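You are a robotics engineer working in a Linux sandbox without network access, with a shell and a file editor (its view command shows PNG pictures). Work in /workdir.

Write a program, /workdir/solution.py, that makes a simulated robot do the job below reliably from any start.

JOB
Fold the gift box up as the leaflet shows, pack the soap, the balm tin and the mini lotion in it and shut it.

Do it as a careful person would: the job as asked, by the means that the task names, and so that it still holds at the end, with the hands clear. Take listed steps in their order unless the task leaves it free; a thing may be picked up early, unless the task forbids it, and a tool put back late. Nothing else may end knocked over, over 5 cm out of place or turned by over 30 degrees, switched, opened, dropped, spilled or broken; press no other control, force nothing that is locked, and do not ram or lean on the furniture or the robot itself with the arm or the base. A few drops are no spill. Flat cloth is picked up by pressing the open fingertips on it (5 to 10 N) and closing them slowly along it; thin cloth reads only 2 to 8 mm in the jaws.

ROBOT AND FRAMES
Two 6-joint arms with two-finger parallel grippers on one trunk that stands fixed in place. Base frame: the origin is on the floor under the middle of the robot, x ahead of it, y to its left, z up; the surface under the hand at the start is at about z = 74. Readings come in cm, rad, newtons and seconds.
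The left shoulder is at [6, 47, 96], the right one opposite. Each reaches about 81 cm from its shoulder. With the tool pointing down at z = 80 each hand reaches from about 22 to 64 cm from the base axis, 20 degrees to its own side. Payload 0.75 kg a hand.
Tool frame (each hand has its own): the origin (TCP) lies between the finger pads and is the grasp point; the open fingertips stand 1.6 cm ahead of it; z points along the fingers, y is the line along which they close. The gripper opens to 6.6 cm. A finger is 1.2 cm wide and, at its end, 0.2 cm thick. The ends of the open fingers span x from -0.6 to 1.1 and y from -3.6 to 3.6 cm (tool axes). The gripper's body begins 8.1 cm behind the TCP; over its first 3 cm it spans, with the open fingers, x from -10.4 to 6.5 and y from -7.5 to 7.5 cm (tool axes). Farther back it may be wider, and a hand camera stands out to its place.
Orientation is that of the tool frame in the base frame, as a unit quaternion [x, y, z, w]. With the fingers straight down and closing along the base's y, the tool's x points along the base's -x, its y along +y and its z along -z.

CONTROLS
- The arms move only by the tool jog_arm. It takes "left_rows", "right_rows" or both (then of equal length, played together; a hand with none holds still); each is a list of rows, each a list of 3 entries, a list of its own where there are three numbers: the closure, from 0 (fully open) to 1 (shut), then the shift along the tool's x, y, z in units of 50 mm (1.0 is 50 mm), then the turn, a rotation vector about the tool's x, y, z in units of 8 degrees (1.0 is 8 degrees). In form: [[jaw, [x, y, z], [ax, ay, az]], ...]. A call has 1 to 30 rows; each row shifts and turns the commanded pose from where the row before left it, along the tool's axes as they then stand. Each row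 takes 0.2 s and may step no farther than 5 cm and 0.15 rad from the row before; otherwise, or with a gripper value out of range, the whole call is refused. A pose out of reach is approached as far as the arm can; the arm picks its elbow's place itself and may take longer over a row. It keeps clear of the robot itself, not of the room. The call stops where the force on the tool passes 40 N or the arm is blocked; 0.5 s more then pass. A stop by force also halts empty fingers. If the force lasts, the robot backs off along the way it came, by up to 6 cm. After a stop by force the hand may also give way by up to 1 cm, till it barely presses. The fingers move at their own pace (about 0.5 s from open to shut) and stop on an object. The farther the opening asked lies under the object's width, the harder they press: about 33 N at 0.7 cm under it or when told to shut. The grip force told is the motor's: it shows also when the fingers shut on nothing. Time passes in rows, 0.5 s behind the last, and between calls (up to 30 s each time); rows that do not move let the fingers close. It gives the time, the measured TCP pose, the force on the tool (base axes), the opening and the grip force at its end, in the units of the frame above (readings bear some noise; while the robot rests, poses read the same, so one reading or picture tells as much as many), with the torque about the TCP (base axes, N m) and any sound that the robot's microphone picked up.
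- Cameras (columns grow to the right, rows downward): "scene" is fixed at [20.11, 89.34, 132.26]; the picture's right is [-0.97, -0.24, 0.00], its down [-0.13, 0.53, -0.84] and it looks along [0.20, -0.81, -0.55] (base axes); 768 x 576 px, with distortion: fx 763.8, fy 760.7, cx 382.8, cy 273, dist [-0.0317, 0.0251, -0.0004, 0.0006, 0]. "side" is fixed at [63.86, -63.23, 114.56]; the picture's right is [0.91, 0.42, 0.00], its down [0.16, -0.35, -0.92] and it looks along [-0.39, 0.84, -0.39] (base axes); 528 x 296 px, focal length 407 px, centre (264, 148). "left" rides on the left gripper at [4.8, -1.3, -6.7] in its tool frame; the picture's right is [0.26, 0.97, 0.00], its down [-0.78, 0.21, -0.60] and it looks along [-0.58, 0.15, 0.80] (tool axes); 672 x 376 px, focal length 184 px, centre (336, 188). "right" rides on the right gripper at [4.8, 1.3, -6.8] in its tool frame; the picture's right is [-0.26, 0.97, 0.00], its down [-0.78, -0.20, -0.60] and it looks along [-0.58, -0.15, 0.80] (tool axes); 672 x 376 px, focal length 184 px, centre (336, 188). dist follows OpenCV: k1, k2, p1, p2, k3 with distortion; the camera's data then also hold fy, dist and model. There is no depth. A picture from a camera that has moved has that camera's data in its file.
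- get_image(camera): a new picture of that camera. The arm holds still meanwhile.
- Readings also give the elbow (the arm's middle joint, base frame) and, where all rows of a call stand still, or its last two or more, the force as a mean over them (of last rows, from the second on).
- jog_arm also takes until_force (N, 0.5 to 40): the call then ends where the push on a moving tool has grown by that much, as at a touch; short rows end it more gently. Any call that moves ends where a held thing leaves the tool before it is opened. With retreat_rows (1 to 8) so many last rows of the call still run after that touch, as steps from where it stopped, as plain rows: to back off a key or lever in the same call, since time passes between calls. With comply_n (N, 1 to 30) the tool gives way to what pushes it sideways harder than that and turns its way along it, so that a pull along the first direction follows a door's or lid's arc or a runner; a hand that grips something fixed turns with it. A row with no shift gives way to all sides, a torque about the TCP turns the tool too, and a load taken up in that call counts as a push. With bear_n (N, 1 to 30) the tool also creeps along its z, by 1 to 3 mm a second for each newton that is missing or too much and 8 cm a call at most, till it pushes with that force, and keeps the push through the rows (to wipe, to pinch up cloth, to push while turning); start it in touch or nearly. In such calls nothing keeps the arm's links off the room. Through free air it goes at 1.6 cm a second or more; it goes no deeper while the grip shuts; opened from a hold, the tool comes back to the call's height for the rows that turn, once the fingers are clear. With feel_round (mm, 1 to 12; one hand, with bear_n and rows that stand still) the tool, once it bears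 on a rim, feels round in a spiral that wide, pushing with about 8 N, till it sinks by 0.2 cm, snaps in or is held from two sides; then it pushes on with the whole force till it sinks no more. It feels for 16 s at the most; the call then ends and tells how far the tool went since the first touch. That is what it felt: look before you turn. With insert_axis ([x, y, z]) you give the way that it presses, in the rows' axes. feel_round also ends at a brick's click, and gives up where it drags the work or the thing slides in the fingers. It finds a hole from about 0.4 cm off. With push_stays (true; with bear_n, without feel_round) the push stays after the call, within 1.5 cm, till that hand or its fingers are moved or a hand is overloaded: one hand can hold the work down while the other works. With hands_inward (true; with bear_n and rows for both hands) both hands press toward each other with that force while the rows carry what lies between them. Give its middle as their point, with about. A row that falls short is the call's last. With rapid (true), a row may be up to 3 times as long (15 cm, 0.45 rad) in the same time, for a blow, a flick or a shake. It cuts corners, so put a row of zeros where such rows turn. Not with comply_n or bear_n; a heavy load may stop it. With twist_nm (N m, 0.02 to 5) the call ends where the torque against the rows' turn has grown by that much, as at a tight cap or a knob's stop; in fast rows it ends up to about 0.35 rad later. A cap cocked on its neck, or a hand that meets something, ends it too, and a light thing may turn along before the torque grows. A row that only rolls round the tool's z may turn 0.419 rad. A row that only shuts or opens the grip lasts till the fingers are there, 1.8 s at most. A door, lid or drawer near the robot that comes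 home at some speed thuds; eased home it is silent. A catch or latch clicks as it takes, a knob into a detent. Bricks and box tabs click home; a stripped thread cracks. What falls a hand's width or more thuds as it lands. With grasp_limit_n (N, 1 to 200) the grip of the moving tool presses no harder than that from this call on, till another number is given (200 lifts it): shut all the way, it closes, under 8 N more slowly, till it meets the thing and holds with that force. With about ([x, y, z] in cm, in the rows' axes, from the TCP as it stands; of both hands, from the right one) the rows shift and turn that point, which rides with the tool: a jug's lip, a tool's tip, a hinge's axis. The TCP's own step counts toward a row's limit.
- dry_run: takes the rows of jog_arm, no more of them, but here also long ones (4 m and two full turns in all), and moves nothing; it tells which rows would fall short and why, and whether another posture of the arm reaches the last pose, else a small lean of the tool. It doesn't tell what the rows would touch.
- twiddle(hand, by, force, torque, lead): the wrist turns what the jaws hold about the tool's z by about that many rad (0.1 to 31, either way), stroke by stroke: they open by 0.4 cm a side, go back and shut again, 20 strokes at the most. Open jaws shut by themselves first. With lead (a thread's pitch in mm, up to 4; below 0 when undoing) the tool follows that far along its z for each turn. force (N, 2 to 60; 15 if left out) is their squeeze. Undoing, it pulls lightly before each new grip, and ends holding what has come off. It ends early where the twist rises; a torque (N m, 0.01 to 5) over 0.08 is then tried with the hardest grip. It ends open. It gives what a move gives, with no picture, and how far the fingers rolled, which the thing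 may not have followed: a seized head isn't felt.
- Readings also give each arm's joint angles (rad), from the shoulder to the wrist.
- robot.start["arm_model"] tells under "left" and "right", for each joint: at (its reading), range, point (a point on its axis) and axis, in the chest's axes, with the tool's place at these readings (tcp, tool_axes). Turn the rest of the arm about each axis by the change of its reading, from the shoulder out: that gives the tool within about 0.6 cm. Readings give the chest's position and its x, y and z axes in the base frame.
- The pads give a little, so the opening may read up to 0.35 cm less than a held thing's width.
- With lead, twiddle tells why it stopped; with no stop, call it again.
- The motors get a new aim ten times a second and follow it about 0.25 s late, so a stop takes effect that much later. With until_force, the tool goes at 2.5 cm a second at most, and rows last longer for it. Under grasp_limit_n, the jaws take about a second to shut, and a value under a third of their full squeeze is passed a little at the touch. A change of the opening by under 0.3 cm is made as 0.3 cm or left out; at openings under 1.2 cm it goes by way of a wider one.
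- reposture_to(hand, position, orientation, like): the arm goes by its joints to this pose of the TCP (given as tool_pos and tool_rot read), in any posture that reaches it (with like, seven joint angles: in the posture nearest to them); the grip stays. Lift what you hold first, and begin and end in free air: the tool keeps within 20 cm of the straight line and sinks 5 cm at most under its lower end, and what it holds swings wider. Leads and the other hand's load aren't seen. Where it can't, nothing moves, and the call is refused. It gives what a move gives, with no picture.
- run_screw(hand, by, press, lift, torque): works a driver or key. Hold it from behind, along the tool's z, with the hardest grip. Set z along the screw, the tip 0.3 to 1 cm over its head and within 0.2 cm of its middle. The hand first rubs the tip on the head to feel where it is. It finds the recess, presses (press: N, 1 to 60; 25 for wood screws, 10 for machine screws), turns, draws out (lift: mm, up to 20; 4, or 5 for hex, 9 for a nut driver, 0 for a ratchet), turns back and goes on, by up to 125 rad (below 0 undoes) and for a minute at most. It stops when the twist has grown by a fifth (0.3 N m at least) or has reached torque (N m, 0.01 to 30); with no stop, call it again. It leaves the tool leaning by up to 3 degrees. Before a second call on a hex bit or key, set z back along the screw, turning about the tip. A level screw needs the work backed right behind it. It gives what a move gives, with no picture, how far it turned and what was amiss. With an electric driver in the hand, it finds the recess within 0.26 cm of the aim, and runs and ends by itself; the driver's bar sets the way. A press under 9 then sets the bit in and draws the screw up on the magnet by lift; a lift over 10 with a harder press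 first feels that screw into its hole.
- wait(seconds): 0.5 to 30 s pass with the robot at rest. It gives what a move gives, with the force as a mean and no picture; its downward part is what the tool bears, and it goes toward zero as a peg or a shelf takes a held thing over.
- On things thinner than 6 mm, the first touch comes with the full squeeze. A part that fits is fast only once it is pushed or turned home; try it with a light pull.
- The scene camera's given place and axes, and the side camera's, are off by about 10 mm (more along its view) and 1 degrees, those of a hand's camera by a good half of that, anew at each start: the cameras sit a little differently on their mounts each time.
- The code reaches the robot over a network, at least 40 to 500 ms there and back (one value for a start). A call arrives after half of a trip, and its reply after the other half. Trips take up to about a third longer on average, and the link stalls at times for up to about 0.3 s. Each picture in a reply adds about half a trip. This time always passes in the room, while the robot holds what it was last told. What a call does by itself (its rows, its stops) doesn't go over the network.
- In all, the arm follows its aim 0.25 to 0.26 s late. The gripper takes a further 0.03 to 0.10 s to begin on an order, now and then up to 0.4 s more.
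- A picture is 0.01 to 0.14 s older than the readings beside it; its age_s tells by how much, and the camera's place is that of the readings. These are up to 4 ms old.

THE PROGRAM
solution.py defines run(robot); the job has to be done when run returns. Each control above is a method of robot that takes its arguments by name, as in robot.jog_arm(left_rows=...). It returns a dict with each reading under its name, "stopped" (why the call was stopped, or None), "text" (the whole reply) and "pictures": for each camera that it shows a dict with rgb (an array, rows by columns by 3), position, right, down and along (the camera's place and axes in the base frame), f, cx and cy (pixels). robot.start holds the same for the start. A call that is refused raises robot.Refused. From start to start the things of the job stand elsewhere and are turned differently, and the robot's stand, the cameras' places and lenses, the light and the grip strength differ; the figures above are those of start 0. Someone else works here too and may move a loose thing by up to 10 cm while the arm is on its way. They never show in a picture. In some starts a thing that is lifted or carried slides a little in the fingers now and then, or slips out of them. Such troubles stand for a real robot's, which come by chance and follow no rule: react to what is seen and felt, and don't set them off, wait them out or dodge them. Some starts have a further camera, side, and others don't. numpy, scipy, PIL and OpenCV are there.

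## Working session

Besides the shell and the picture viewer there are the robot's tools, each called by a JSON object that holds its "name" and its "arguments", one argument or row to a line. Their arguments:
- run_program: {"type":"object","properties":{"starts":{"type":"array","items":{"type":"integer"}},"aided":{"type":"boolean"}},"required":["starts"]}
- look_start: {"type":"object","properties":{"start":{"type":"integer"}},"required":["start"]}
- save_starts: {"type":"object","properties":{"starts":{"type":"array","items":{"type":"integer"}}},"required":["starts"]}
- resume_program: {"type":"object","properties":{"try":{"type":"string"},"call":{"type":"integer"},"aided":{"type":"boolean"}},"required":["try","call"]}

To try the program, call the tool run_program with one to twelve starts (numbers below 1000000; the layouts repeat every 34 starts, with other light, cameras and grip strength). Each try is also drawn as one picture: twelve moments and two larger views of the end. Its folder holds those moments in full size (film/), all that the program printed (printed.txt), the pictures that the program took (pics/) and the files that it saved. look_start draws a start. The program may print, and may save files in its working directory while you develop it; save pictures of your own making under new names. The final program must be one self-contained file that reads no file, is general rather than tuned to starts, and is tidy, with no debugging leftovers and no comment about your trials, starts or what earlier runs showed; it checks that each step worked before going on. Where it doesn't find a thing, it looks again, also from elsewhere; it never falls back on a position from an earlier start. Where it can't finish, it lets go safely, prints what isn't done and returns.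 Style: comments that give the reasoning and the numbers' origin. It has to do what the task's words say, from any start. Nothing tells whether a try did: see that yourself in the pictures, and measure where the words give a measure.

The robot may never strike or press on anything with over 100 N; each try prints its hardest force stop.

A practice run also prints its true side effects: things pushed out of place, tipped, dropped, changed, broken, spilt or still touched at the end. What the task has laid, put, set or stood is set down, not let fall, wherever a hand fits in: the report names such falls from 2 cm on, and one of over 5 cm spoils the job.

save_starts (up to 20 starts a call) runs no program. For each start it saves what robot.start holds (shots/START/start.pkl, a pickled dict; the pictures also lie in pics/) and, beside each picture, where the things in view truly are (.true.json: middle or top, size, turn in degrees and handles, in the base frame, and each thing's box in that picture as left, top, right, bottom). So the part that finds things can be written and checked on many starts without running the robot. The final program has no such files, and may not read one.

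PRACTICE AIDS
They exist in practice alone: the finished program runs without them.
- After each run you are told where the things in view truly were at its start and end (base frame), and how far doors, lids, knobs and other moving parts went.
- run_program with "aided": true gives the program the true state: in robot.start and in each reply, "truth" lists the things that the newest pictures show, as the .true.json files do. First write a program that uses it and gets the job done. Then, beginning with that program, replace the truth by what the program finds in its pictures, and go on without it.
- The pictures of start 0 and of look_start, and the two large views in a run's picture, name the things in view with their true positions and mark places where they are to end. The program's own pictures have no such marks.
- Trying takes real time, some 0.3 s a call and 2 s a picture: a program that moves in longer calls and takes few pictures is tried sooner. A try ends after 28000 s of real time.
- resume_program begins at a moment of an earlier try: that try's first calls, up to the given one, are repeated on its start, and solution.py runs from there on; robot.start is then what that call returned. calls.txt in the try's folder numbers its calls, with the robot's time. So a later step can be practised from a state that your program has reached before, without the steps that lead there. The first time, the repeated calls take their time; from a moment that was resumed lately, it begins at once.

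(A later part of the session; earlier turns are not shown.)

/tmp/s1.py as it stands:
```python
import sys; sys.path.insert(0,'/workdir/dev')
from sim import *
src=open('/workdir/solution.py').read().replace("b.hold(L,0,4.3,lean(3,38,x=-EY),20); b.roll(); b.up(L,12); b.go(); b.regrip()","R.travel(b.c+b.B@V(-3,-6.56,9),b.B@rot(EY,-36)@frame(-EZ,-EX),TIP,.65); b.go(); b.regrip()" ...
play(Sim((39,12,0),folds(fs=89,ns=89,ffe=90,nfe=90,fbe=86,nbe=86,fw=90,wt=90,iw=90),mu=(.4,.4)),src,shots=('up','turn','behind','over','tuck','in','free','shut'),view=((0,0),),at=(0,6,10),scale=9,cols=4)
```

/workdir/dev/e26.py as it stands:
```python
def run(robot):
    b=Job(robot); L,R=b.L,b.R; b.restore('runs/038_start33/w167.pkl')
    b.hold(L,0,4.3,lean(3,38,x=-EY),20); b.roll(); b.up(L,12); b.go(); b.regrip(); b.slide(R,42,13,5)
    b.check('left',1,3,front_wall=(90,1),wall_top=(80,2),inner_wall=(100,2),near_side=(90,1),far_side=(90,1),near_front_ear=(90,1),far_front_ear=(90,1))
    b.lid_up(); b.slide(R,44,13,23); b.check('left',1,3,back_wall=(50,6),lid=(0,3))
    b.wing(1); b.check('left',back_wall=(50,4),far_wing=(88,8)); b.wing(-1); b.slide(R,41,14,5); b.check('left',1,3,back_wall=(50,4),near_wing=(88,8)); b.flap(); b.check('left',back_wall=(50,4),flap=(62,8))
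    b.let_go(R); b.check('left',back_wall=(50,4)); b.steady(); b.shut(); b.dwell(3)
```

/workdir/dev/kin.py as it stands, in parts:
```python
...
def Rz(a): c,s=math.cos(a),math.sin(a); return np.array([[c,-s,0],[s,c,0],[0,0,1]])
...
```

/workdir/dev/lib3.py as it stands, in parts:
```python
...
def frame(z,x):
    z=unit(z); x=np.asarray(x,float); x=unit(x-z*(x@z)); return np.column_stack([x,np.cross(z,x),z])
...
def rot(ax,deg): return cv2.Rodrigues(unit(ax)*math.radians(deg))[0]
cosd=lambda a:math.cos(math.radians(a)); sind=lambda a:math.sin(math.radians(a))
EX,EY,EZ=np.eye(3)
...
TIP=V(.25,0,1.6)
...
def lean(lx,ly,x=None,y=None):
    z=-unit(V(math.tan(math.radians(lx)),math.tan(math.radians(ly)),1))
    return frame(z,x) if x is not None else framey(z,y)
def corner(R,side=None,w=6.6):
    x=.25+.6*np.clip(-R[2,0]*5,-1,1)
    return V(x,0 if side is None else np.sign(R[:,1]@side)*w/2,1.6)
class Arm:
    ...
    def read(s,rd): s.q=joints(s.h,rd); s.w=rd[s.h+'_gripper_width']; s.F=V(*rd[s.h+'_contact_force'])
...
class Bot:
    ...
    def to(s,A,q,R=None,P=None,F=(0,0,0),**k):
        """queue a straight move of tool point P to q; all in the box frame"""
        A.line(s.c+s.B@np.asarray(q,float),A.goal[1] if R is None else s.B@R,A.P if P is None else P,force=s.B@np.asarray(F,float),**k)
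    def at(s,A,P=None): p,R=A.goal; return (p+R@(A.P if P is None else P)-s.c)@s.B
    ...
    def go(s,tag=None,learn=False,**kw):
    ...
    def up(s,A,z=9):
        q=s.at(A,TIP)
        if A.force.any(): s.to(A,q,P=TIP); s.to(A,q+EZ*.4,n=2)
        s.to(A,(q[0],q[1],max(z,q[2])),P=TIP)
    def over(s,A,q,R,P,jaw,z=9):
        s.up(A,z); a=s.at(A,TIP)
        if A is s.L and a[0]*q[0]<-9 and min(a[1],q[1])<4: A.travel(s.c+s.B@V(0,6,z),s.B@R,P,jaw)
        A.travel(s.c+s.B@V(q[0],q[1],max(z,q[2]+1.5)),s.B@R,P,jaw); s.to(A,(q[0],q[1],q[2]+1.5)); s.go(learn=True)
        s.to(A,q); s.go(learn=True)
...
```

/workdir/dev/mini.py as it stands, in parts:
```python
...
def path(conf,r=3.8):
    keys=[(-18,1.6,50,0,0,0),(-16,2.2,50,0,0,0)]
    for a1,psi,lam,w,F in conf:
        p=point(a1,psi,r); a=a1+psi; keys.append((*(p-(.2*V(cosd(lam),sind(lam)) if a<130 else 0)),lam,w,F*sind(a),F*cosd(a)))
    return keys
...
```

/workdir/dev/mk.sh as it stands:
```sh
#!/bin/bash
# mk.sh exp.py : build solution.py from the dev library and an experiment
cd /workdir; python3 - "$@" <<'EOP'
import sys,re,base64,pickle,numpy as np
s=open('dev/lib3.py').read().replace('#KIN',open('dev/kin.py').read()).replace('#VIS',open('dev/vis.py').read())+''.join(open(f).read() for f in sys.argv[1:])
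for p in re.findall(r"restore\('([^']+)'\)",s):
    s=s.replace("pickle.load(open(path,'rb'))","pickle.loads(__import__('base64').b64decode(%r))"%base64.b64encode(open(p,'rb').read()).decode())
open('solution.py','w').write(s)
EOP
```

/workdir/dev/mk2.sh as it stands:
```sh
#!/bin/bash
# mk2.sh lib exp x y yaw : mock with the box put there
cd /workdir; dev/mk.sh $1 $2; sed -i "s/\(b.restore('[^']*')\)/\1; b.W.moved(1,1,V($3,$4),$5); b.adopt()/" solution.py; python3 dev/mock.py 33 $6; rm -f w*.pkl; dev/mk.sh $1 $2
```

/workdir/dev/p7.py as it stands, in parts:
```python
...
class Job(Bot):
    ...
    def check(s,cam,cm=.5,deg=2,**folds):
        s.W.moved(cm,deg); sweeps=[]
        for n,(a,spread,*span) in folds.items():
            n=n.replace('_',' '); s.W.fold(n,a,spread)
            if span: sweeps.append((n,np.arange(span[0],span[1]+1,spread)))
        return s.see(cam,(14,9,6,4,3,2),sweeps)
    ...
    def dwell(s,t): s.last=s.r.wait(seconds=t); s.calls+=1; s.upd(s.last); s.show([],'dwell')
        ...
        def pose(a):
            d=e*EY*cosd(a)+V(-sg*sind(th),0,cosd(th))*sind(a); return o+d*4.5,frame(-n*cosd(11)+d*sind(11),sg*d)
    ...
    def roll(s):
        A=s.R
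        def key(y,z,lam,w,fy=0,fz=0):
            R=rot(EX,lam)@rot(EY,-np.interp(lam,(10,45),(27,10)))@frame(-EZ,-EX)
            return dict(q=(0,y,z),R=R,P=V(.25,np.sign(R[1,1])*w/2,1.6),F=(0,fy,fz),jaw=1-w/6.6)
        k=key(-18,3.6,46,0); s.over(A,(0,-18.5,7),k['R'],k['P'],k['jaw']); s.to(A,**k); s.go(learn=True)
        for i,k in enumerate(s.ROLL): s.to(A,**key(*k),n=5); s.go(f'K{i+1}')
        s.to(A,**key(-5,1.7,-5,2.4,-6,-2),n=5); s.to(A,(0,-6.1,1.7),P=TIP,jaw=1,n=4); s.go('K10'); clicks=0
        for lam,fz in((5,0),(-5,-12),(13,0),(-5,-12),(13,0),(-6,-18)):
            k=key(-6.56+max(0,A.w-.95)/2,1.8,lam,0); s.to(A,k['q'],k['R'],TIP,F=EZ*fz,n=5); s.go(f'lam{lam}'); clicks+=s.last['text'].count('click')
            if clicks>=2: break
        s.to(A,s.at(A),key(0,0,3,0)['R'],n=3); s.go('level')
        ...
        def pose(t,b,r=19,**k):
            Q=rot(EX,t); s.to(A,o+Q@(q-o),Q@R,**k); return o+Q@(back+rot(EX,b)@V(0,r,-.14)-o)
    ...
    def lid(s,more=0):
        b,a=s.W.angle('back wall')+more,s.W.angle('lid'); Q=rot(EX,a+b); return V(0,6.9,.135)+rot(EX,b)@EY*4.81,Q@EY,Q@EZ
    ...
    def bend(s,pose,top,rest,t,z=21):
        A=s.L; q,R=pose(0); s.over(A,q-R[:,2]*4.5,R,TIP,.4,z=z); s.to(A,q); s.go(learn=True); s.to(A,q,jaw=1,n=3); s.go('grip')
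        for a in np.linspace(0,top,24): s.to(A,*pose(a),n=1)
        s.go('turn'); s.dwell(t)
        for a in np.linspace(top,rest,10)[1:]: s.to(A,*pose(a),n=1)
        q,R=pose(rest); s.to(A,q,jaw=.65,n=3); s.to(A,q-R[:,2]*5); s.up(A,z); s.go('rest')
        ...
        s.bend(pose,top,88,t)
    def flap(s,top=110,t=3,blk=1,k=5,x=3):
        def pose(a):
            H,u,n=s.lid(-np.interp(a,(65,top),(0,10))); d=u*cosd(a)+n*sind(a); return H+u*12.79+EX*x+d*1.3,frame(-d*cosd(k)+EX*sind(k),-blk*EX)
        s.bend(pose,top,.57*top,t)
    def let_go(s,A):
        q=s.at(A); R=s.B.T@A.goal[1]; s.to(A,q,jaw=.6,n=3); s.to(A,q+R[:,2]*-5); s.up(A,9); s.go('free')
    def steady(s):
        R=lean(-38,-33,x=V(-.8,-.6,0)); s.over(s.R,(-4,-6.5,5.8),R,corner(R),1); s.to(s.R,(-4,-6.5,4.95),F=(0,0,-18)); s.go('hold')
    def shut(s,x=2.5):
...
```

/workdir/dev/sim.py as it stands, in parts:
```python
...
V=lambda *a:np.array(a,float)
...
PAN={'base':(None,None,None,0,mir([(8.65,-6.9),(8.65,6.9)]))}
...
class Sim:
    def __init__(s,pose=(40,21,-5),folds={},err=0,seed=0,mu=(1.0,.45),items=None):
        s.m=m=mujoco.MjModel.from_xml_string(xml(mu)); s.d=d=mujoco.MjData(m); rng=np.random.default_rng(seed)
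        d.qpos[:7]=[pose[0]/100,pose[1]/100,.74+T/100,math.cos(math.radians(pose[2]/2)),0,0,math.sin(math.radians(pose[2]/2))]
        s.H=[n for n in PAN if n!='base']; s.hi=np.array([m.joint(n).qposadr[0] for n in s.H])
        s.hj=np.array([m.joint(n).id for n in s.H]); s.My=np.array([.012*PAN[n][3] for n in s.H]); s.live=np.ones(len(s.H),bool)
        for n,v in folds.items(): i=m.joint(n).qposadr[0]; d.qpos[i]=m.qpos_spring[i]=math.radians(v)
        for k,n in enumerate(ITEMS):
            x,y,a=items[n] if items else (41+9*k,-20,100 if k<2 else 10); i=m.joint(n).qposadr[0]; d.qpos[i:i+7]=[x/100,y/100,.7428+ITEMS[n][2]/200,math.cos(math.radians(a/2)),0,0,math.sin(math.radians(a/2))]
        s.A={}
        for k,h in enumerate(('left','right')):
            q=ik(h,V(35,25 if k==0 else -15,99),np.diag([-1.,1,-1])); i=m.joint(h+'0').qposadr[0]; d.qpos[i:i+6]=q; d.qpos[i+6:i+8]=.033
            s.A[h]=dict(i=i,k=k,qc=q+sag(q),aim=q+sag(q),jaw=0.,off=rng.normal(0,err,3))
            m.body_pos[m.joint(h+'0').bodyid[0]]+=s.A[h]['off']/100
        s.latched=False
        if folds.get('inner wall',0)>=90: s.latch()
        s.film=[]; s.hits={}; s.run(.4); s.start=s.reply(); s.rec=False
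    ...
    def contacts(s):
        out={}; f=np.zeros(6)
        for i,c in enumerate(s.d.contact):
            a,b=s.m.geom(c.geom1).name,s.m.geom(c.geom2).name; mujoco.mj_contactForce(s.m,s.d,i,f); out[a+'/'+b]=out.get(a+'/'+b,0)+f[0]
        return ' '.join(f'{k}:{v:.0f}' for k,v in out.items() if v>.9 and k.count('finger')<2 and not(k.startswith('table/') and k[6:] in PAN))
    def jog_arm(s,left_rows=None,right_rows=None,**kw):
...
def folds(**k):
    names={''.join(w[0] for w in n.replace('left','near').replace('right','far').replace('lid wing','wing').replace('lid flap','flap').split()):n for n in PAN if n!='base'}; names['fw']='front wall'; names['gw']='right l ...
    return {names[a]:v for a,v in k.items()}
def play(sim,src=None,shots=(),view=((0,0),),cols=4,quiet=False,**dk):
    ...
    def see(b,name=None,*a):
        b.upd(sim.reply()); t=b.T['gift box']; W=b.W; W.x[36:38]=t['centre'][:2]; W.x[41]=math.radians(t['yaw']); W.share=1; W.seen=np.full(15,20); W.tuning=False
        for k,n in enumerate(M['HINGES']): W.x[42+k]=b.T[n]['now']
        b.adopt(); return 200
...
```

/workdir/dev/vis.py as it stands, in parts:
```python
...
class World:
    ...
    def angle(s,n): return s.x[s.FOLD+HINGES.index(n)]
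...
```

View /workdir/pics/s.png

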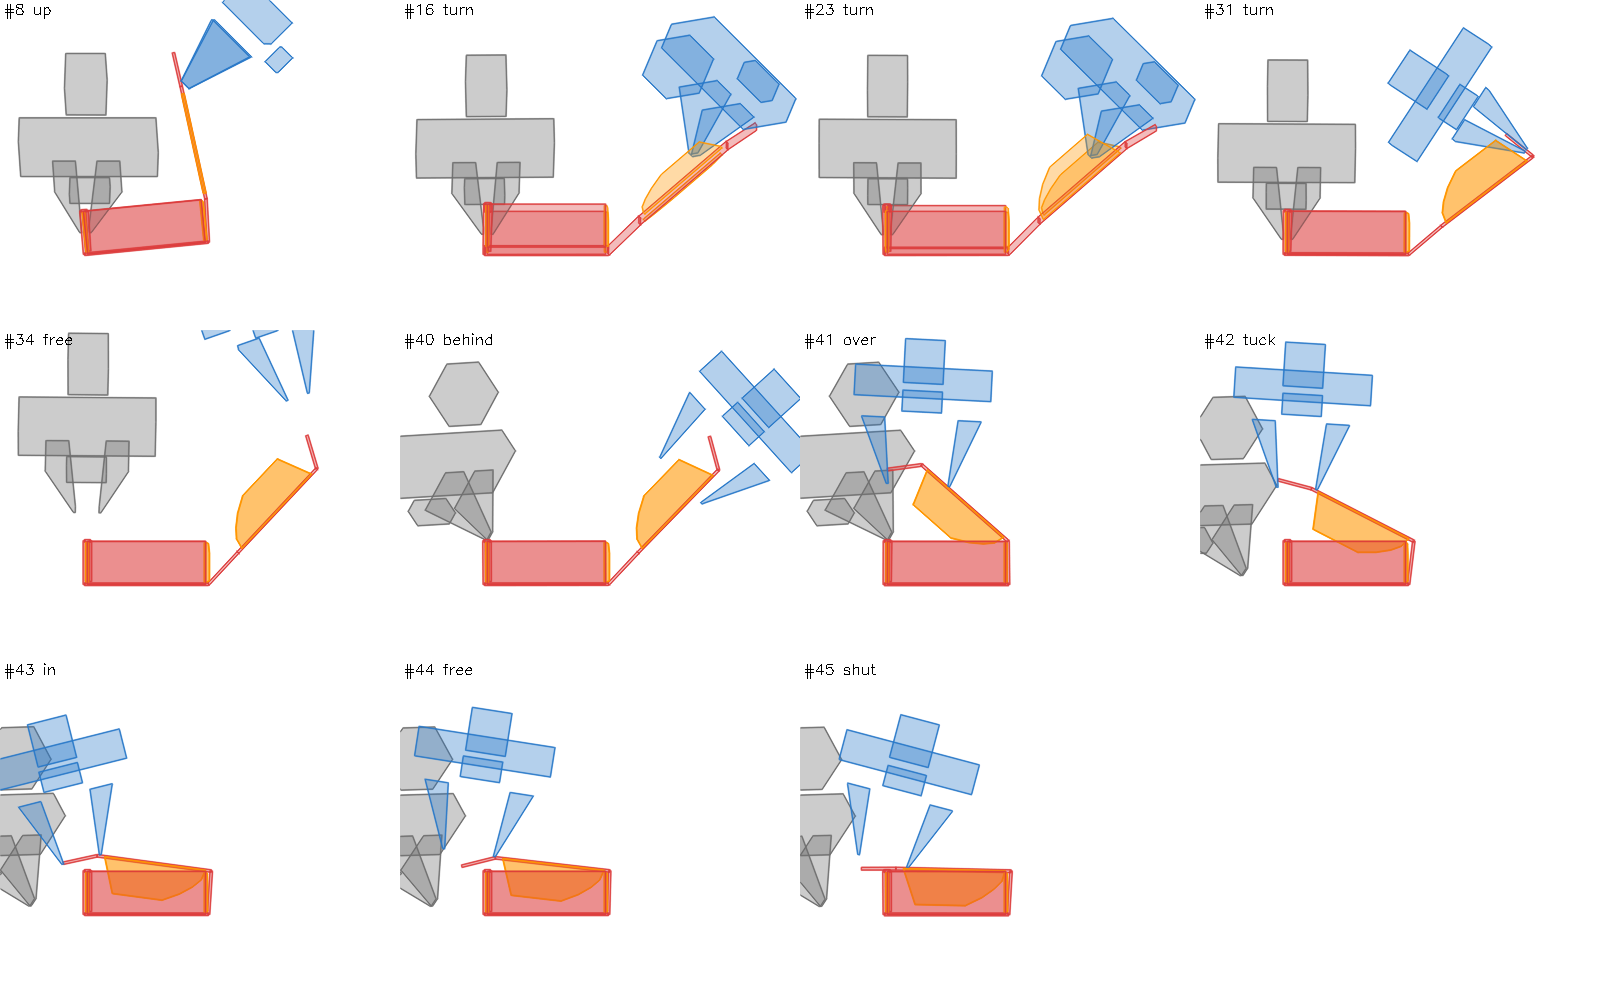

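```bash
cd /workdir; python3 - <<'E'
s=open('dev/p7.py').read()
i=s.index("    def steady(")
s=s[:i]+'''    def shut(s,x=0):
        A,R=s.L,s.R; b0=s.W.angle('back wall'); f0=s.W.angle('flap')
        def on_lid(a,r,gap=0): return V(x,6.9,.135)+rot(EX,min(a,87))@EY*4.81+rot(EX,a)@V(0,r,-.14-gap)
        def push(a,gap=0,r=None,fy=0,**k):
            r=r or np.interp(a,(55,90,135),(10.5,7.5,5.3)); q=on_lid(a,r,gap); lam=np.interp(a,(55,90,150,168),(52,44,44,38)); Q=rot(EX,-lam)@frame(-EZ,-EX)
            return dict(q=q,R=Q,P=V(.25,-np.sign(Q[1,1])*3.5,1.6),jaw=0,F=rot(EX,a)@EZ*np.interp(a,(b0,90),(0,20))/r+EY*fy,**k)
        k=push(b0,2.5,16); s.over(A,k['q'],k['R'],k['P'],0,z=21); s.to(A,**push(b0,2)); s.go('behind',learn=True)
        for a in np.linspace(b0,138,12): s.to(A,**push(a,n=2))
        s.go('over'); s.let_go(R); s.to(A,**push(155,n=6))
        Q=rot(EX,46)@rot(EY,-12)@frame(-EZ,-EX)
        def on_flap(a,f,r,gap=0,F=0,**k): G=rot(EX,a+f); return dict(q=on_lid(a,12.79,-.14)+G@V(0,r,-.3-gap),R=Q,P=TIP,F=G@EZ*F,**k)
        k=on_flap(155,f0,2.8,1.5); s.up(R,12); s.to(R,(-10,-14,13)); s.over(R,k['q'],Q,TIP,1,z=11); s.go('front')
        for f in np.linspace(f0,108,6): F=(f-f0)/(108-f0)*5; s.to(R,**on_flap(155,f,2.7,F=F,n=2)); s.to(A,**push(155,fy=-F*.7,n=2))
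        s.go('tuck')
        for a,r in((159,2.5),(163,2.2),(167,1.9)): s.to(R,**on_flap(a,106,r,F=5,n=3)); s.to(A,**push(a,fy=-3.5,n=3))
        s.go('in'); s.to(R,(x,-8,7.5)); s.to(A,**push(167,n=3)); s.to(R,(x,-7.5,10)); s.to(R,on_lid(167,11.3,1.2)); s.go('free')
        s.to(R,on_lid(167,11.3)); s.go(); s.to(R,on_lid(180,11.3),F=(0,0,-10),n=8); s.to(A,s.at(A)+V(0,1,1.5),n=4); s.go('shut'); s.dwell(5); s.up(R,12); s.up(A,14); s.go('off')
'''
open('dev/p7.py','w').write(s)
s=open('dev/e26.py').read().replace("b.let_go(R); b.check('left',back_wall=(50,4)); b.steady(); b.shut()","b.shut()").replace("44,13,23","45,13,22")
open('dev/e26.py','w').write(s)
s=open('dev/sim.py').read()
s=s.replace("and not(k.startswith('table/') and k[6:] in PAN))","and not(k.startswith('table/') and k[6:] in PAN) and not('front ear' in k and 'finger' not in k) and not(v>28 and 'finger' in k))")
open('dev/sim.py','w').write(s)
E
dev/mk2.sh dev/p7.py dev/e26.py 39 12 0 | tail -n +7
sed -i "s/shots=('up','turn','behind','over','tuck','in','free','shut')/shots=('behind','over','tuck','in','free','shut','off')/" /tmp/s1.py; python3 /tmp/s1.py | sed -E 's/(fbe|ffe|nbe|nfe|fs|ns|fw|iw|wt)=(8[5-9]|9[0-2]) //g' | awk '/behind/{p=1} p' | cut -c1-230
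```

```text
33 204 turn {'lq4': 1.7}
33 209 None {'lplat': 1.3}
33 210 grip {'lplat': 1.3}
33 211 turn {'lplat': 1.3}
33 219 turn {'gg': 1.6} 23/24 [-3. -4. 21.]
#36 behind l -0.0,18.9,9.9 e -0.0,0.0,-0.0 F 1,2,11 | -0.0,-0.0,0.0 bw=47 gw=88 f=60 nw=88 
#37 over l 1.9,5.0,8.9 e 1.9,1.7,0.3 F -10,21,20 | 1.1,-1.0,-4.4 bw=91 fbe=96 gw=87 f=59 l=11 nbe=95 nw=88 
       right back ear/back wall:4 left back ear/back wall:3 lid/LF-1:18 right rail/left lid wing:8
#38 free r -6.5,-7.2,8.0 e 0.1,-0.7,-1.0 F 2,5,-6 w2.7 | -2.0,-4.3,-20.4 T16 bw=91 gw=87 f=59 l=12 nw=89 
       right back ear/back wall:3 left back ear/back wall:3 front wall/RF-1:5 lid/LF-1:5
#41 tuck l -0.4,2.1,7.0 e -0.4,-0.3,-0.3 F -7,5,4 r -1.2,-4.0,7.9 e -1.2,1.0,0.2 F -14,-17,5 | -4.3,-13.4,-10.5 bw=52 gw=87 f=59 nw=89 
#42 in l -0.3,1.6,6.4 e -0.3,-0.4,0.1 F -11,7,8 r -1.1,-4.4,6.3 e -1.1,1.1,0.4 F 1,2,8 | -4.4,-13.8,-10.4 bw=53 gw=87 f=59 nw=89 
#43 free l -0.0,1.9,6.3 e -0.0,-0.1,0.0 F -9,5,8 r -0.0,-3.6,8.8 e -0.0,-0.0,-0.0 F -16,-18,4 | -4.3,-13.8,-10.5 bw=52 gw=87 f=59 nw=89 
#45 shut l 0.4,3.1,8.2 e 0.4,0.1,0.4 F 10,-6,-10 r -0.7,-4.8,3.1 e -0.7,-0.6,-2.0 F 0,1,10 | -4.2,-13.7,-10.6 bw=49 gw=87 f=59 nw=89 
       right back ear/RF-1:5 back wall/RF1:2
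#46 dwell | -4.0,-13.6,-11.8 bw=49 gw=87 f=59 nw=88 
       right back ear/RF-1:4 back wall/RF1:2
#47 off l 0.3,5.9,14.4 e 0.3,0.2,0.4 F 1,-1,-9 r 0.0,-4.2,12.0 e 0.0,-0.0,-0.0 F -1,-1,-7 | -3.9,-13.7,-12.4 bw=51 gw=87 f=59 nw=88 
#48 dwell | -3.9,-13.7,-12.4 bw=50 gw=87 f=60 nw=88 
```

```bash
cd /workdir; python3 - <<'E'
s=open('dev/p7.py').read()
s=s.replace("        k=push(b0,2.5,16);","        Q=lean(-10,-45,x=-EY); s.over(R,(x,-6.5,5.8),Q,corner(Q),1); s.to(R,(x,-6.5,4.95),F=(0,0,-18)); s.go('hold')\n        k=push(b0,2.5,16);")
s=s.replace("np.linspace(b0,138,12)","np.linspace(b0,140,12)")
s=s.replace("""s.go('over'); s.let_go(R); s.to(A,**push(155,n=6))
        Q=rot(EX,46)@rot(EY,-12)@frame(-EZ,-EX)
""","""s.go('over'); s.up(R,6); s.to(R,(x,-11,9.5)); s.go('clear'); s.to(A,**push(155,n=6))
""")
s=s.replace("s.up(R,12); s.to(R,(-10,-14,13)); s.over(R,k['q'],Q,TIP,1,z=11); s.go('front')","s.to(R,(x,-10,11)); s.go(learn=True); s.to(R,**k); s.go('front',learn=True)")
open('dev/p7.py','w').write(s)
s=open('dev/e26.py').read().replace("b.shut()","b.let_go(R); b.check('left',back_wall=(50,4)); b.shut()")
open('dev/e26.py','w').write(s)
E
dev/mk2.sh dev/p7.py dev/e26.py 39 12 0 | tail -n +12
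python3 /tmp/s1.py | sed -E 's/(fbe|ffe|nbe|nfe|fs|ns|fw|iw|wt)=(8[5-9]|9[0-2]) //g' | awk '/behind/{p=1} p' | cut -c1-230
```

```text
#40 behind l -0.0,18.9,9.9 e -0.0,0.0,-0.0 F 1,2,11 | 0.2,-0.0,0.0 bw=47 gw=87 f=59 nw=88 
       wall top/RF1:25
#41 over l 0.1,3.2,8.5 e 0.1,0.0,0.1 F -10,9,14 | 1.0,0.2,-3.1 T5 bw=91 gw=87 f=59 l=52 nw=88 
       right back ear/back wall:2 left back ear/back wall:2 wall top/RF1:20 lid/LF-1:5
#42 clear r 0.0,-11.0,9.5 e 0.0,0.0,-0.0 F 14,13,-5 | 1.9,-9.1,3.9 bw=50 gw=87 f=59 l=25 nw=88 
#44 front r -0.0,-7.8,10.2 e -0.0,-0.0,-0.0 F -14,-15,5 | 1.9,-9.1,3.9 bw=50 gw=87 f=59 l=25 nw=88 
#45 tuck l -0.4,2.0,7.0 e -0.4,-0.4,-0.3 F -8,5,5 r -1.1,-4.0,7.9 e -1.1,1.0,0.2 F -15,-17,5 | 1.9,-9.1,3.9 bw=50 gw=87 f=59 l=25 nw=88 
#46 in l -0.3,1.6,6.4 e -0.3,-0.4,0.1 F -11,7,8 r -1.1,-4.4,6.4 e -1.1,1.1,0.5 F 1,1,7 | 1.9,-9.1,3.9 bw=50 gw=87 f=59 l=25 nw=88 
#47 free l -0.0,1.9,6.3 e -0.0,-0.1,0.0 F -9,5,8 r -0.0,-3.6,8.8 e -0.0,-0.0,-0.0 F -17,-19,4 | 1.9,-9.1,3.9 bw=50 gw=87 f=59 l=25 nw=88 
#49 shut l 0.3,3.1,8.1 e 0.3,0.1,0.4 F 10,-7,-10 r -0.7,-4.9,2.9 e -0.7,-0.7,-2.2 F -0,1,9 | 1.9,-9.1,4.0 bw=49 gw=87 f=59 l=25 nw=88 
       right cam/inner wall:6
#50 dwell | 1.7,-9.3,5.3 bw=49 gw=87 f=59 l=25 nw=88 
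#51 off l 0.3,5.8,14.4 e 0.3,0.1,0.4 F 1,-1,-9 r 0.1,-4.2,12.0 e 0.1,-0.1,-0.0 F -0,-0,-7 | 1.7,-9.4,5.3 bw=51 gw=87 f=59 l=27 nw=88 
#52 dwell | 1.7,-9.4,5.3 bw=50 gw=87 f=59 l=27 nw=88 
```

```bash
cd /workdir; python3 - <<'E'
s=open('dev/p7.py').read()
s=s.replace("for a in np.linspace(b0,140,12): s.to(A,**push(a,n=2))","for a in np.linspace(b0,150,13): s.to(A,**push(a,n=2)); s.to(R,s.at(R),F=(0,np.interp(a,(b0,90,120,150),(0,5,4,0)),-18),n=2)")
s=s.replace("(55,90,135),(10.5,7.5,5.3)","(55,100,150),(10.5,8.5,5.3)")
open('dev/p7.py','w').write(s)
E
dev/mk2.sh dev/p7.py dev/e26.py 39 12 0 | tail -n +12
python3 /tmp/s1.py | sed -E 's/(fbe|ffe|nbe|nfe|fs|ns|fw|iw|wt)=(8[5-9]|9[0-2]) //g' | awk '/behind/{p=1} p' | cut -c1-230
```

```text
#40 behind l -0.0,18.9,9.9 e -0.0,0.0,-0.0 F 1,2,11 | 0.2,-0.0,0.0 bw=47 gw=87 f=59 nw=88 
       wall top/RF1:25
#41 over l 0.2,2.8,7.6 e 0.2,0.1,-0.1 F -9,8,13 r 0.8,-6.6,5.1 e 0.8,-0.1,0.2 F 5,4,20 | 0.2,-0.0,-0.1 bw=91 gw=87 f=59 l=58 nw=88 
       right back ear/back wall:2 left back ear/back wall:2 wall top/RF1:25 lid/LF-1:4
#42 clear r 0.0,-11.0,9.5 e 0.0,0.0,-0.0 F 14,13,-5 | 0.6,-8.9,0.4 bw=49 gw=87 f=59 l=29 nw=88 
#44 front r -0.0,-7.8,10.2 e -0.0,-0.0,-0.0 F -14,-15,5 | 0.6,-8.9,0.4 bw=50 gw=87 f=59 l=29 nw=88 
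#45 tuck l -0.4,2.0,7.0 e -0.4,-0.4,-0.3 F -8,5,4 r -1.1,-4.0,7.9 e -1.1,1.0,0.2 F -15,-17,5 | 0.6,-8.9,0.4 bw=50 gw=87 f=59 l=29 nw=88 
#46 in l -0.3,1.6,6.4 e -0.3,-0.4,0.1 F -11,7,8 r -1.1,-4.4,6.4 e -1.1,1.1,0.5 F 1,1,7 | 0.7,-9.0,0.3 bw=50 gw=87 f=59 l=29 nw=88 
#47 free l -0.0,1.9,6.3 e -0.0,-0.1,0.0 F -9,5,8 r -0.0,-3.6,8.8 e -0.0,-0.0,-0.0 F -17,-19,4 | 0.7,-9.0,0.3 bw=50 gw=87 f=59 l=29 nw=88 
#49 shut l 0.3,3.1,8.1 e 0.3,0.1,0.4 F 10,-7,-10 r -0.5,-4.7,3.3 e -0.5,-0.6,-1.8 F -1,-0,10 | 0.7,-9.0,0.4 bw=49 gw=87 f=59 l=29 nw=88 
       right cam/inner wall:1
#50 dwell | 0.8,-9.2,1.3 bw=49 gw=87 f=59 l=29 nw=88 
       right cam/inner wall:8
#51 off l 0.3,5.8,14.4 e 0.3,0.1,0.4 F 1,-2,-9 r 0.2,-4.3,12.0 e 0.2,-0.1,-0.0 F -0,-1,-7 | 0.8,-9.2,1.4 bw=50 gw=87 f=59 l=30 nw=88 
#52 dwell | 0.8,-9.2,1.4 bw=50 gw=87 f=59 l=29 nw=88 
```

```bash
cd /workdir; python3 - <<'E'
s=open('dev/p7.py').read()
s=s.replace("s.up(R,6); s.to(R,(x,-11,9.5)); s.go('clear')","s.to(R,s.at(R)); s.go('unload'); s.to(R,(x,-9.5,6.5),n=4); s.go('clear'); s.to(R,(x,-11,9.5))")
open('dev/p7.py','w').write(s)
E
dev/mk.sh dev/p7.py dev/e26.py; cat > /tmp/s2.py <<'E'
import sys; sys.path.insert(0,'/workdir/dev')
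from sim import *
src=open('/workdir/solution.py').read()+"\ndef run(robot):\n    b=Job(robot); b.see('left'); b.shut()\n"
f=float(sys.argv[1]) if len(sys.argv)>1 else 60
play(Sim((41,14,5),folds(fs=89,ns=89,ffe=90,nfe=90,fbe=86,nbe=86,fw=90,wt=90,iw=90,bw=50,gw=88,nw=88,f=f),mu=(.4,.4)),src,shots='all',view=((0,0),),at=(0,3,9),scale=10,cols=4)
E
python3 /tmp/s2.py | sed -E 's/(fbe|ffe|nbe|nfe|fs|ns|fw|iw|wt|gw|nw)=(8[5-9]|9[0-2]) //g' | cut -c1-230
```

```text
#3 hold r 0.2,-6.4,5.1 e 0.2,0.1,0.1 F -5,-5,23 | 0.0,0.0,0.0 bw=49 f=60 
       wall top/RF1:23
#6 behind l -0.0,18.5,10.4 e -0.0,0.0,0.0 F 1,2,11 | 0.2,-0.0,0.0 bw=49 f=60 
       wall top/RF1:25
#7 over l 0.1,2.8,7.6 e 0.1,0.1,-0.1 F -9,8,13 r 0.7,-6.4,5.1 e 0.7,0.1,0.1 F 5,4,19 | 0.1,-0.0,-0.1 bw=91 f=60 l=58 
       right back ear/back wall:2 left back ear/back wall:2 wall top/RF1:24 lid/LF-1:4
#8 unload r 0.2,-6.3,5.0 e 0.2,0.2,0.1 F 2,2,3 | 0.0,-0.9,-0.1 bw=91 f=61 l=53 
       lid/LF-1:5
#9 clear r 0.1,-9.4,6.7 e 0.1,0.1,0.2 F 14,14,-6 | 0.8,-8.7,0.9 bw=49 f=61 l=29 
#11 front r -0.0,-7.8,10.2 e -0.0,-0.0,0.0 F -15,-15,5 | 0.8,-8.7,0.9 bw=50 f=61 l=29 
#12 tuck l -0.4,2.0,7.0 e -0.4,-0.4,-0.3 F -8,5,4 r -1.1,-4.0,7.9 e -1.1,1.0,0.2 F -15,-17,5 | 0.8,-8.7,0.9 bw=50 f=61 l=29 
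#13 in l -0.3,1.6,6.4 e -0.3,-0.4,0.1 F -11,7,8 r -1.1,-4.4,6.4 e -1.1,1.1,0.5 F 1,1,7 | 0.8,-9.0,0.7 bw=50 f=61 l=29 
#14 free l -0.0,1.9,6.3 e -0.0,-0.1,0.0 F -9,5,8 r -0.0,-3.6,8.8 e -0.0,-0.0,-0.0 F -18,-19,4 | 0.8,-9.0,0.7 bw=50 f=61 l=29 
#16 shut l 0.3,3.1,8.1 e 0.3,0.1,0.4 F 10,-7,-10 r -0.5,-4.7,3.3 e -0.5,-0.6,-1.8 F -1,-0,10 | 0.8,-9.0,0.8 bw=49 f=61 l=29 
       right cam/wall top:3 right cam/inner wall:6
#17 dwell | 0.8,-9.3,3.3 bw=49 f=61 l=29 
       right cam/wall top:2 right cam/inner wall:7
#18 off l 0.3,5.8,14.4 e 0.3,0.1,0.4 F 1,-2,-9 r 0.2,-4.3,12.0 e 0.2,-0.2,-0.0 F -0,-1,-7 | 0.8,-9.3,3.3 bw=50 f=61 l=29 
```

```bash
cd /workdir; python3 - <<'E'
s=open('dev/p7.py').read()
i=s.index("    def shut(")
s=s[:i]+'''    def shut(s,x=0):
        A,R=s.L,s.R; b0=s.W.angle('back wall')
        def on_lid(a,r,gap=0): return V(x,6.9,.135)+rot(EX,min(a,88))@EY*4.81+rot(EX,a)@V(0,r,-.14-gap)
        def push(a,gap=0,r=None,F=0,**k):
            r=r or np.interp(a,(40,100,170),(11,9,9)); Q=lean(0,np.interp(a,(45,90,170),(54,44,25)),x=EY)
            return dict(q=on_lid(a,r,gap),R=Q,P=V(np.interp(a,(130,170),(-.35,.25)),0,1.6),jaw=1,F=rot(EX,a)@EZ*(F+np.interp(a,(b0,90),(0,20))/r),**k)
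        Q=lean(-8,-38,x=-EY); s.over(R,(x,-6.6,5.8),Q,corner(Q),1); s.to(R,(x,-6.6,4.95),F=(0,0,-18)); s.go('hold')
        k=push(b0,2.5,16); s.over(A,k['q'],k['R'],k['P'],1,z=21); s.to(A,**push(b0,2)); s.go('behind',learn=True)
        for a in np.linspace(b0,150,13): s.to(A,**push(a,n=2)); s.to(R,s.at(R),F=(0,np.interp(a,(b0,90,120,150),(0,4,3,0)),-18),n=2)
        s.go('over')
        for a in(155,160,165,170): s.to(A,**push(a,F=1,n=3)); s.go(f'in{a}')
        s.to(R,s.at(R)); s.to(R,(x,-9,7),n=4); s.go('clear')
        s.to(A,**push(180,F=8,r=10.5,n=6)); s.go('shut'); s.dwell(5); s.up(A,14); s.go('off'); s.up(R,12); s.go()
'''
s=s.replace("def flap(s,top=110,t=3,blk=1,k=5,x=3):","def flap(s,top=138,t=15,blk=1,k=5,x=2):\n        b=s.W.angle('back wall')")
s=s.replace("H,u,n=s.lid(-np.interp(a,(65,top),(0,10))); d=u*cosd(a)+n*sind(a); return H+u*12.79+EX*x+d*1.3","H,u,n=s.lid(np.interp(a,(80,top),(0,22-b))); d=u*cosd(a)+n*sind(a); return H+u*12.79+EX*x+d*1.6")
s=s.replace("s.bend(pose,top,.57*top,t)","s.bend(pose,top,.6*top,t)")
open('dev/p7.py','w').write(s)
s=open('dev/e26.py').read().replace("back_wall=(50,4),flap=(62,8)","back_wall=(40,6),flap=(82,8)").replace("b.check('left',back_wall=(50,4)); b.shut()","b.check('left',back_wall=(40,6)); b.shut()")
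open('dev/e26.py','w').write(s)
E
dev/mk2.sh dev/p7.py dev/e26.py 39 12 0 | tail -n +7
sed -i "s/shots=('behind','over','tuck','in','free','shut','off')/shots=('turn','behind','over','in155','in160','in165','in170','shut','off')/" /tmp/s1.py; python3 /tmp/s1.py | sed -E 's/(fbe|ffe|nbe|nfe|fs|ns|fw|iw|wt|gw|nw)=(8[5-9]|9[0-2]) //g' | awk '/#30/{p=1} p' | cut -c1-230
```

```text
33 204 turn {'lq4': 1.7}
33 209 None {'lplat': 1.3}
33 210 grip {'lplat': 1.3}
33 211 turn {'lplat': 1.3}
33 223 None {'gg': 1.0} 9/21 [-3. -1. 25.]
33 229 over {'gg': 1.8} 25/26 [-0. -6. 23.]
33 230 in155 {'gg': 0.8} 2/3 [-0. -6. 23.]
33 231 in160 {'gg': 0.3} 2/3 [-0. -5. 23.]
33 232 in165 {'gg': 0.1} 2/3 [-1. -4. 21.]
33 233 in170 {'gg': 0.1} 0/3 [-2. -4. 21.]
33 234 clear {'gg': 0.1} 7/8 [-0. -6. 23.]
33 235 shut {'gg': 0.0} 2/6 [-1. -7. 22.]
33 237 off {'gg': 0.1} 2/8 [-1. -8. 22.]
33 238 None {'gg': 0.3} 1/2 [-2. -6. 28.]
#30 grip l 2.0,20.0,14.1 e 0.0,-0.0,-0.0 F -2,1,10 w0.2 | -0.0,0.0,-0.2 bw=47 
#31 turn l 2.1,21.8,7.4 e 0.1,0.0,0.3 F -10,12,12 w0.2 | -0.1,0.0,-0.6 bw=27 f=133 l=-7 
#32 dwell | 0.2,-0.1,-0.6 T1 bw=28 f=132 l=-6 
#33 rest l 1.6,15.1,21.0 e -0.0,-0.0,-0.0 F 2,-1,-7 w2.3 | -0.0,0.0,-0.4 T1 bw=38 f=79 
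#34 free r -6.7,-6.5,8.4 e -0.0,-0.1,-0.6 F 2,4,-6 w2.6 | -0.1,-0.1,-0.5 bw=38 f=79 
#37 hold r 0.2,-6.6,5.1 e 0.2,0.0,0.1 F -2,-2,23 | 0.0,0.0,0.0 bw=38 f=79 
       wall top/RF1:25
#40 behind l -0.0,20.7,8.2 e -0.0,0.0,-0.0 F 1,2,11 | 0.2,-0.0,0.0 bw=38 f=78 
#41 over l 0.4,-0.2,9.7 e 0.4,0.4,0.1 F -12,15,10 r 1.2,-7.1,5.1 e 1.2,-0.5,0.1 F 3,-0,22 | 1.1,-0.0,-3.5 T4 bw=91 f=81 l=57 
       right back ear/back wall:2 left back ear/back wall:2 wall top/RF1:26 lid/LF-1:6 lid flap/RF-1:2
#42 in155 l 0.4,-0.7,8.9 e 0.4,0.3,0.1 F -10,13,10 | 1.3,-0.3,-3.6 bw=91 f=89 l=61 
       wall top/RF1:17 lid/LF-1:16 lid/LF1:2 lid flap/RF-1:9
#43 in160 l 0.4,-1.2,8.4 e 0.4,0.1,0.2 F -10,13,11 | 1.4,-0.2,-3.5 bw=91 f=99 l=67 
       lid/LF-1:2
#44 in165 l 0.0,-1.7,7.4 e 0.0,-0.2,0.0 F -8,9,8 | 1.2,-0.3,-2.7 bw=90 f=77 l=75 
       lid/LF-1:2
#45 in170 l -0.0,-2.1,6.9 e -0.0,-0.3,0.3 F -9,9,11 | 1.1,-0.5,-3.3 bw=91 f=72 l=78 
       right back ear/back wall:1 left back ear/back wall:1 front wall/lid flap:4 front wall/RF-1:2 lid/LF-1:7 lid/LF1:1
#46 clear r -0.0,-10.0,5.3 e -0.0,-1.0,-1.7 F 15,13,-13 | 1.2,-1.4,-0.6 bw=89 f=76 l=76 
       lid/LF-1:2 left block/right block:5
#47 shut l 1.1,-3.7,6.6 e 1.1,-0.3,1.5 F -12,16,26 | 1.5,-3.1,-0.5 bw=91 f=70 l=79 
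       lid/LF-1:3 left block/right block:14
#48 dwell | 1.6,-3.4,-0.7 bw=91 f=70 l=79 
       front wall/lid flap:5 lid/LF-1:10 lid flap/RF1:2 left block/right block:11
#49 off l -0.0,-3.4,14.0 e -0.0,0.0,-0.0 F 1,-0,-8 | 1.7,-12.3,2.8 bw=53 f=79 l=45 
#51 dwell | 1.7,-12.5,2.8 bw=53 f=79 l=45 
       left block/right block:3
```

```bash
cd /workdir; python3 - <<'E'
s=open('dev/p7.py').read()
s=s.replace("r=r or np.interp(a,(40,100,170),(11,9,9)); Q=lean(0,np.interp(a,(45,90,170),(54,44,25)),x=EY)","r=r or np.interp(a,(50,150),(12,6.5)); Q=lean(0,np.interp(a,(45,90,170),(54,44,35)),x=-EX)")
s=s.replace("P=V(np.interp(a,(130,170),(-.35,.25)),0,1.6),jaw=1","P=TIP,jaw=1")
s=s.replace("np.interp(a,(b0,90,120,150),(0,4,3,0))","np.interp(a,(b0,90,120,150),(1,5,5,2))")
s=s.replace("s.to(A,**push(180,F=8,r=10.5,n=6)); s.go('shut')","s.to(A,**push(174,r=10,n=4)); s.to(A,**push(180,F=8,r=11,n=6)); s.go('shut')")
open('dev/p7.py','w').write(s)
s=open('dev/sim.py').read()
s=s.replace("x,y,a=items[n] if items else (41+9*k,-20,100 if k<2 else 10)","x,y,a=(*(V(*pose[:2])+Rz(math.radians(pose[2]))[:2,:2]@V(*[(-3,-1.8),(4,-1.8),(0,3.6)][k])),pose[2]+90*(k==2)) if items=='in' else items[n] if items else (41+9*k,-20,100 if k<2 else 10)")
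s=s.replace("and not(v>28 and 'finger' in k))","and not(v>28 and 'finger' in k) and not k.startswith('base/'))")
open('dev/sim.py','w').write(s)
E
dev/mk2.sh dev/p7.py dev/e26.py 39 12 0 | tail -n +11; sed -i "s/mu=(.4,.4))/mu=(.4,.4),items='in' if len(sys.argv)>2 else None)/; s/bw=50/bw=38/" /tmp/s2.py
for a in "79" "79 in"; do python3 /tmp/s2.py $a | sed -E 's/(fbe|ffe|nbe|nfe|fs|ns|fw|iw|wt|gw|nw)=(8[5-9]|9[0-2]) //g' | tail -n +5| cut -c1-230; done
```

```text
33 223 None {'gg': 1.0} 9/21 [-3. -1. 25.]
#7 over l 0.2,1.7,8.3 e 0.2,0.2,-0.0 F -11,11,10 r 0.6,-6.5,5.1 e 0.6,0.1,0.1 F 5,3,19 | 0.0,-0.0,-0.1 bw=91 f=81 l=57 
       right back ear/back wall:1 left back ear/back wall:1 wall top/RF1:24 lid/LF1:4
#8 in155 l 0.2,1.3,7.9 e 0.2,0.1,0.1 F -9,10,12 | -0.0,-0.1,0.2 bw=91 f=95 l=62 
       wall top/RF1:20 lid/LF1:21 lid flap/RF-1:9
#9 in160 l -0.0,0.9,7.3 e -0.0,-0.1,-0.0 F -9,8,10 | -0.1,-0.2,0.4 bw=85 f=98 l=76 
       wall top/RF1:6 lid flap/RF1:3
#10 in165 l -0.1,0.8,6.6 e -0.1,-0.0,-0.2 F -10,9,9 | -0.1,0.0,0.6 bw=85 f=92 l=82 
       right back ear/right lid wing:2 left back ear/left lid wing:2 wall top/RF1:25 lid flap/RF1:2
#11 in170 l -0.1,0.7,6.0 e -0.1,0.0,-0.2 F -10,9,9 | -0.1,0.1,0.6 bw=86 f=89 l=86 
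       wall top/RF1:26 lid/LF1:4
#12 clear r 0.1,-9.0,7.1 e 0.1,0.0,0.1 F 15,16,-5 | -0.2,-0.3,0.6 bw=86 f=90 l=86 
       right back ear/right lid wing:2 left back ear/left lid wing:2 inner wall/lid flap:2 lid/LF1:8
#13 shut l -0.5,-4.2,4.6 e -0.5,-0.2,-0.4 F -7,5,12 | 0.0,-2.8,-0.3 bw=87 f=81 l=97 
       lid/LF1:13
#14 dwell | 0.1,-3.2,-0.4 bw=87 f=81 l=97 
       right back ear/right lid wing:2 left back ear/left lid wing:2 lid/LF1:11
#15 off l -0.2,-4.1,14.0 e -0.2,-0.2,-0.0 F 0,-1,-9 | 0.2,-2.6,0.7 bw=83 f=89 l=71 
       right back ear/right lid wing:2 left back ear/left lid wing:2
#7 over l 0.2,1.6,8.3 e 0.2,0.1,0.0 F -10,11,10 r 0.6,-6.5,5.1 e 0.6,0.1,0.1 F 5,2,20 | -0.2,-0.0,-0.3 bw=91 f=80 l=57 
       soap/base:1 balm tin/base:1 mini lotion/base:2 wall top/RF1:10 lid/LF1:7
#8 in155 l 0.0,1.1,7.9 e 0.0,-0.1,0.1 F -9,9,11 | -0.3,-0.1,-0.2 bw=91 f=96 l=63 
       balm tin/base:1 mini lotion/base:2 wall top/RF1:6
#9 in160 l -0.1,0.9,7.2 e -0.1,-0.1,-0.1 F -9,8,9 | -0.3,-0.1,0.0 bw=85 f=95 l=77 
       wall top/RF1:12 lid/LF1:7 lid flap/RF1:3
#10 in165 l -0.2,0.8,6.6 e -0.2,-0.1,-0.2 F -10,8,9 | -0.3,-0.0,0.2 bw=86 f=90 l=82 
       mini lotion/base:1 lid flap/RF1:2
#11 in170 l -0.2,0.6,6.0 e -0.2,-0.0,-0.2 F -10,8,9 | -0.3,-0.0,0.3 bw=86 f=89 l=86 
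       wall top/RF1:27
#12 clear r 0.1,-9.0,7.1 e 0.1,0.0,0.1 F 15,16,-5 | -0.4,-0.2,0.3 bw=86 f=90 l=86 
       inner wall/lid flap:1 lid/LF1:2
#13 shut l -0.6,-5.2,6.0 e -0.6,-1.3,0.9 F -8,4,22 | -0.8,-2.8,1.0 bw=87 f=90 l=88 
       balm tin/base:17 lid/LF1:25 balm tin/lid flap:17
#14 dwell | -0.6,-4.2,1.8 bw=86 f=88 l=88 
       balm tin/base:12 right back ear/right lid wing:4 left back ear/left lid wing:4 inner wall/lid flap:1 lid/LF1:20 balm tin/lid flap:12
#15 off l -0.2,-4.1,14.0 e -0.2,-0.2,-0.0 F 0,-1,-9 | -0.6,-4.6,1.3 bw=86 f=91 l=83 
       right back ear/right lid wing:1 left back ear/left lid wing:1 inner wall/lid flap:1 lid/RF1:2
```

```bash
cd /workdir; python3 - <<'E'
s=open('dev/p7.py').read()
s=s.replace("""        Q=lean(-8,-38,x=-EY); s.over(R,(x,-6.6,5.8),Q,corner(Q),1); s.to(R,(x,-6.6,4.95),F=(0,0,-18)); s.go('hold')
        k=push(b0,2.5,16); s.over(A,k['q'],k['R'],k['P'],1,z=21); s.to(A,**push(b0,2)); s.go('behind',learn=True)
""","""        k=push(b0,2.5,17); s.over(A,k['q'],k['R'],k['P'],1,z=21); s.to(A,**push(b0,2)); s.go('behind',learn=True)
        Q=lean(-8,-38,x=-EY); s.over(R,(x,-6.6,5.8),Q,corner(Q),1); s.to(R,(x,-6.6,4.95),F=(0,0,-18)); s.go('hold')
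""")
s=s.replace("""s.to(A,**push(174,r=10,n=4)); s.to(A,**push(180,F=8,r=11,n=6)); s.go('shut'); s.dwell(5); s.up(A,14); s.go('off'); s.up(R,12); s.go()""",
"""s.to(A,**push(177,n=4)); s.to(R,(x,-5,7.3)); s.go('down'); s.to(R,(x,-5,5.08),F=(0,0,-10),n=5); s.go('shut'); s.dwell(5); s.up(A,14); s.go('off'); s.up(R,12); s.go()""")
open('dev/p7.py','w').write(s)
E
dev/mk2.sh dev/p7.py dev/e26.py 39 12 0 | tail -n +11;  python3 /tmp/s2.py 79 | sed -E 's/(fbe|ffe|nbe|nfe|fs|ns|fw|iw|wt|gw|nw)=(8[5-9]|9[0-2]) //g' | tail -n 9| cut -c1-230
```

```text
       inner wall/lid flap:1 lid/LF1:4
#13 down l -0.1,0.4,5.5 e -0.1,-0.2,0.0 F -9,7,12 r 0.0,-5.0,7.4 e 0.0,0.0,0.1 F -18,-20,4 | -0.4,-0.5,1.4 bw=87 f=87 l=90 
       right back ear/right lid wing:1 left back ear/left lid wing:1
#14 shut r -0.2,-5.1,4.3 e -0.2,-0.1,-0.8 F -0,-0,11 | -0.6,-0.1,4.1 bw=89 f=84 l=95 
       lid/RF1:14
#15 dwell | -0.6,0.1,5.7 bw=88 f=83 l=95 
       lid/RF1:2
#16 off l -0.2,0.4,14.0 e -0.2,-0.2,-0.0 F 1,-1,-9 | -0.6,0.1,5.9 bw=88 f=83 l=95 
       wall top/RF1:8 lid/RF1:6
```

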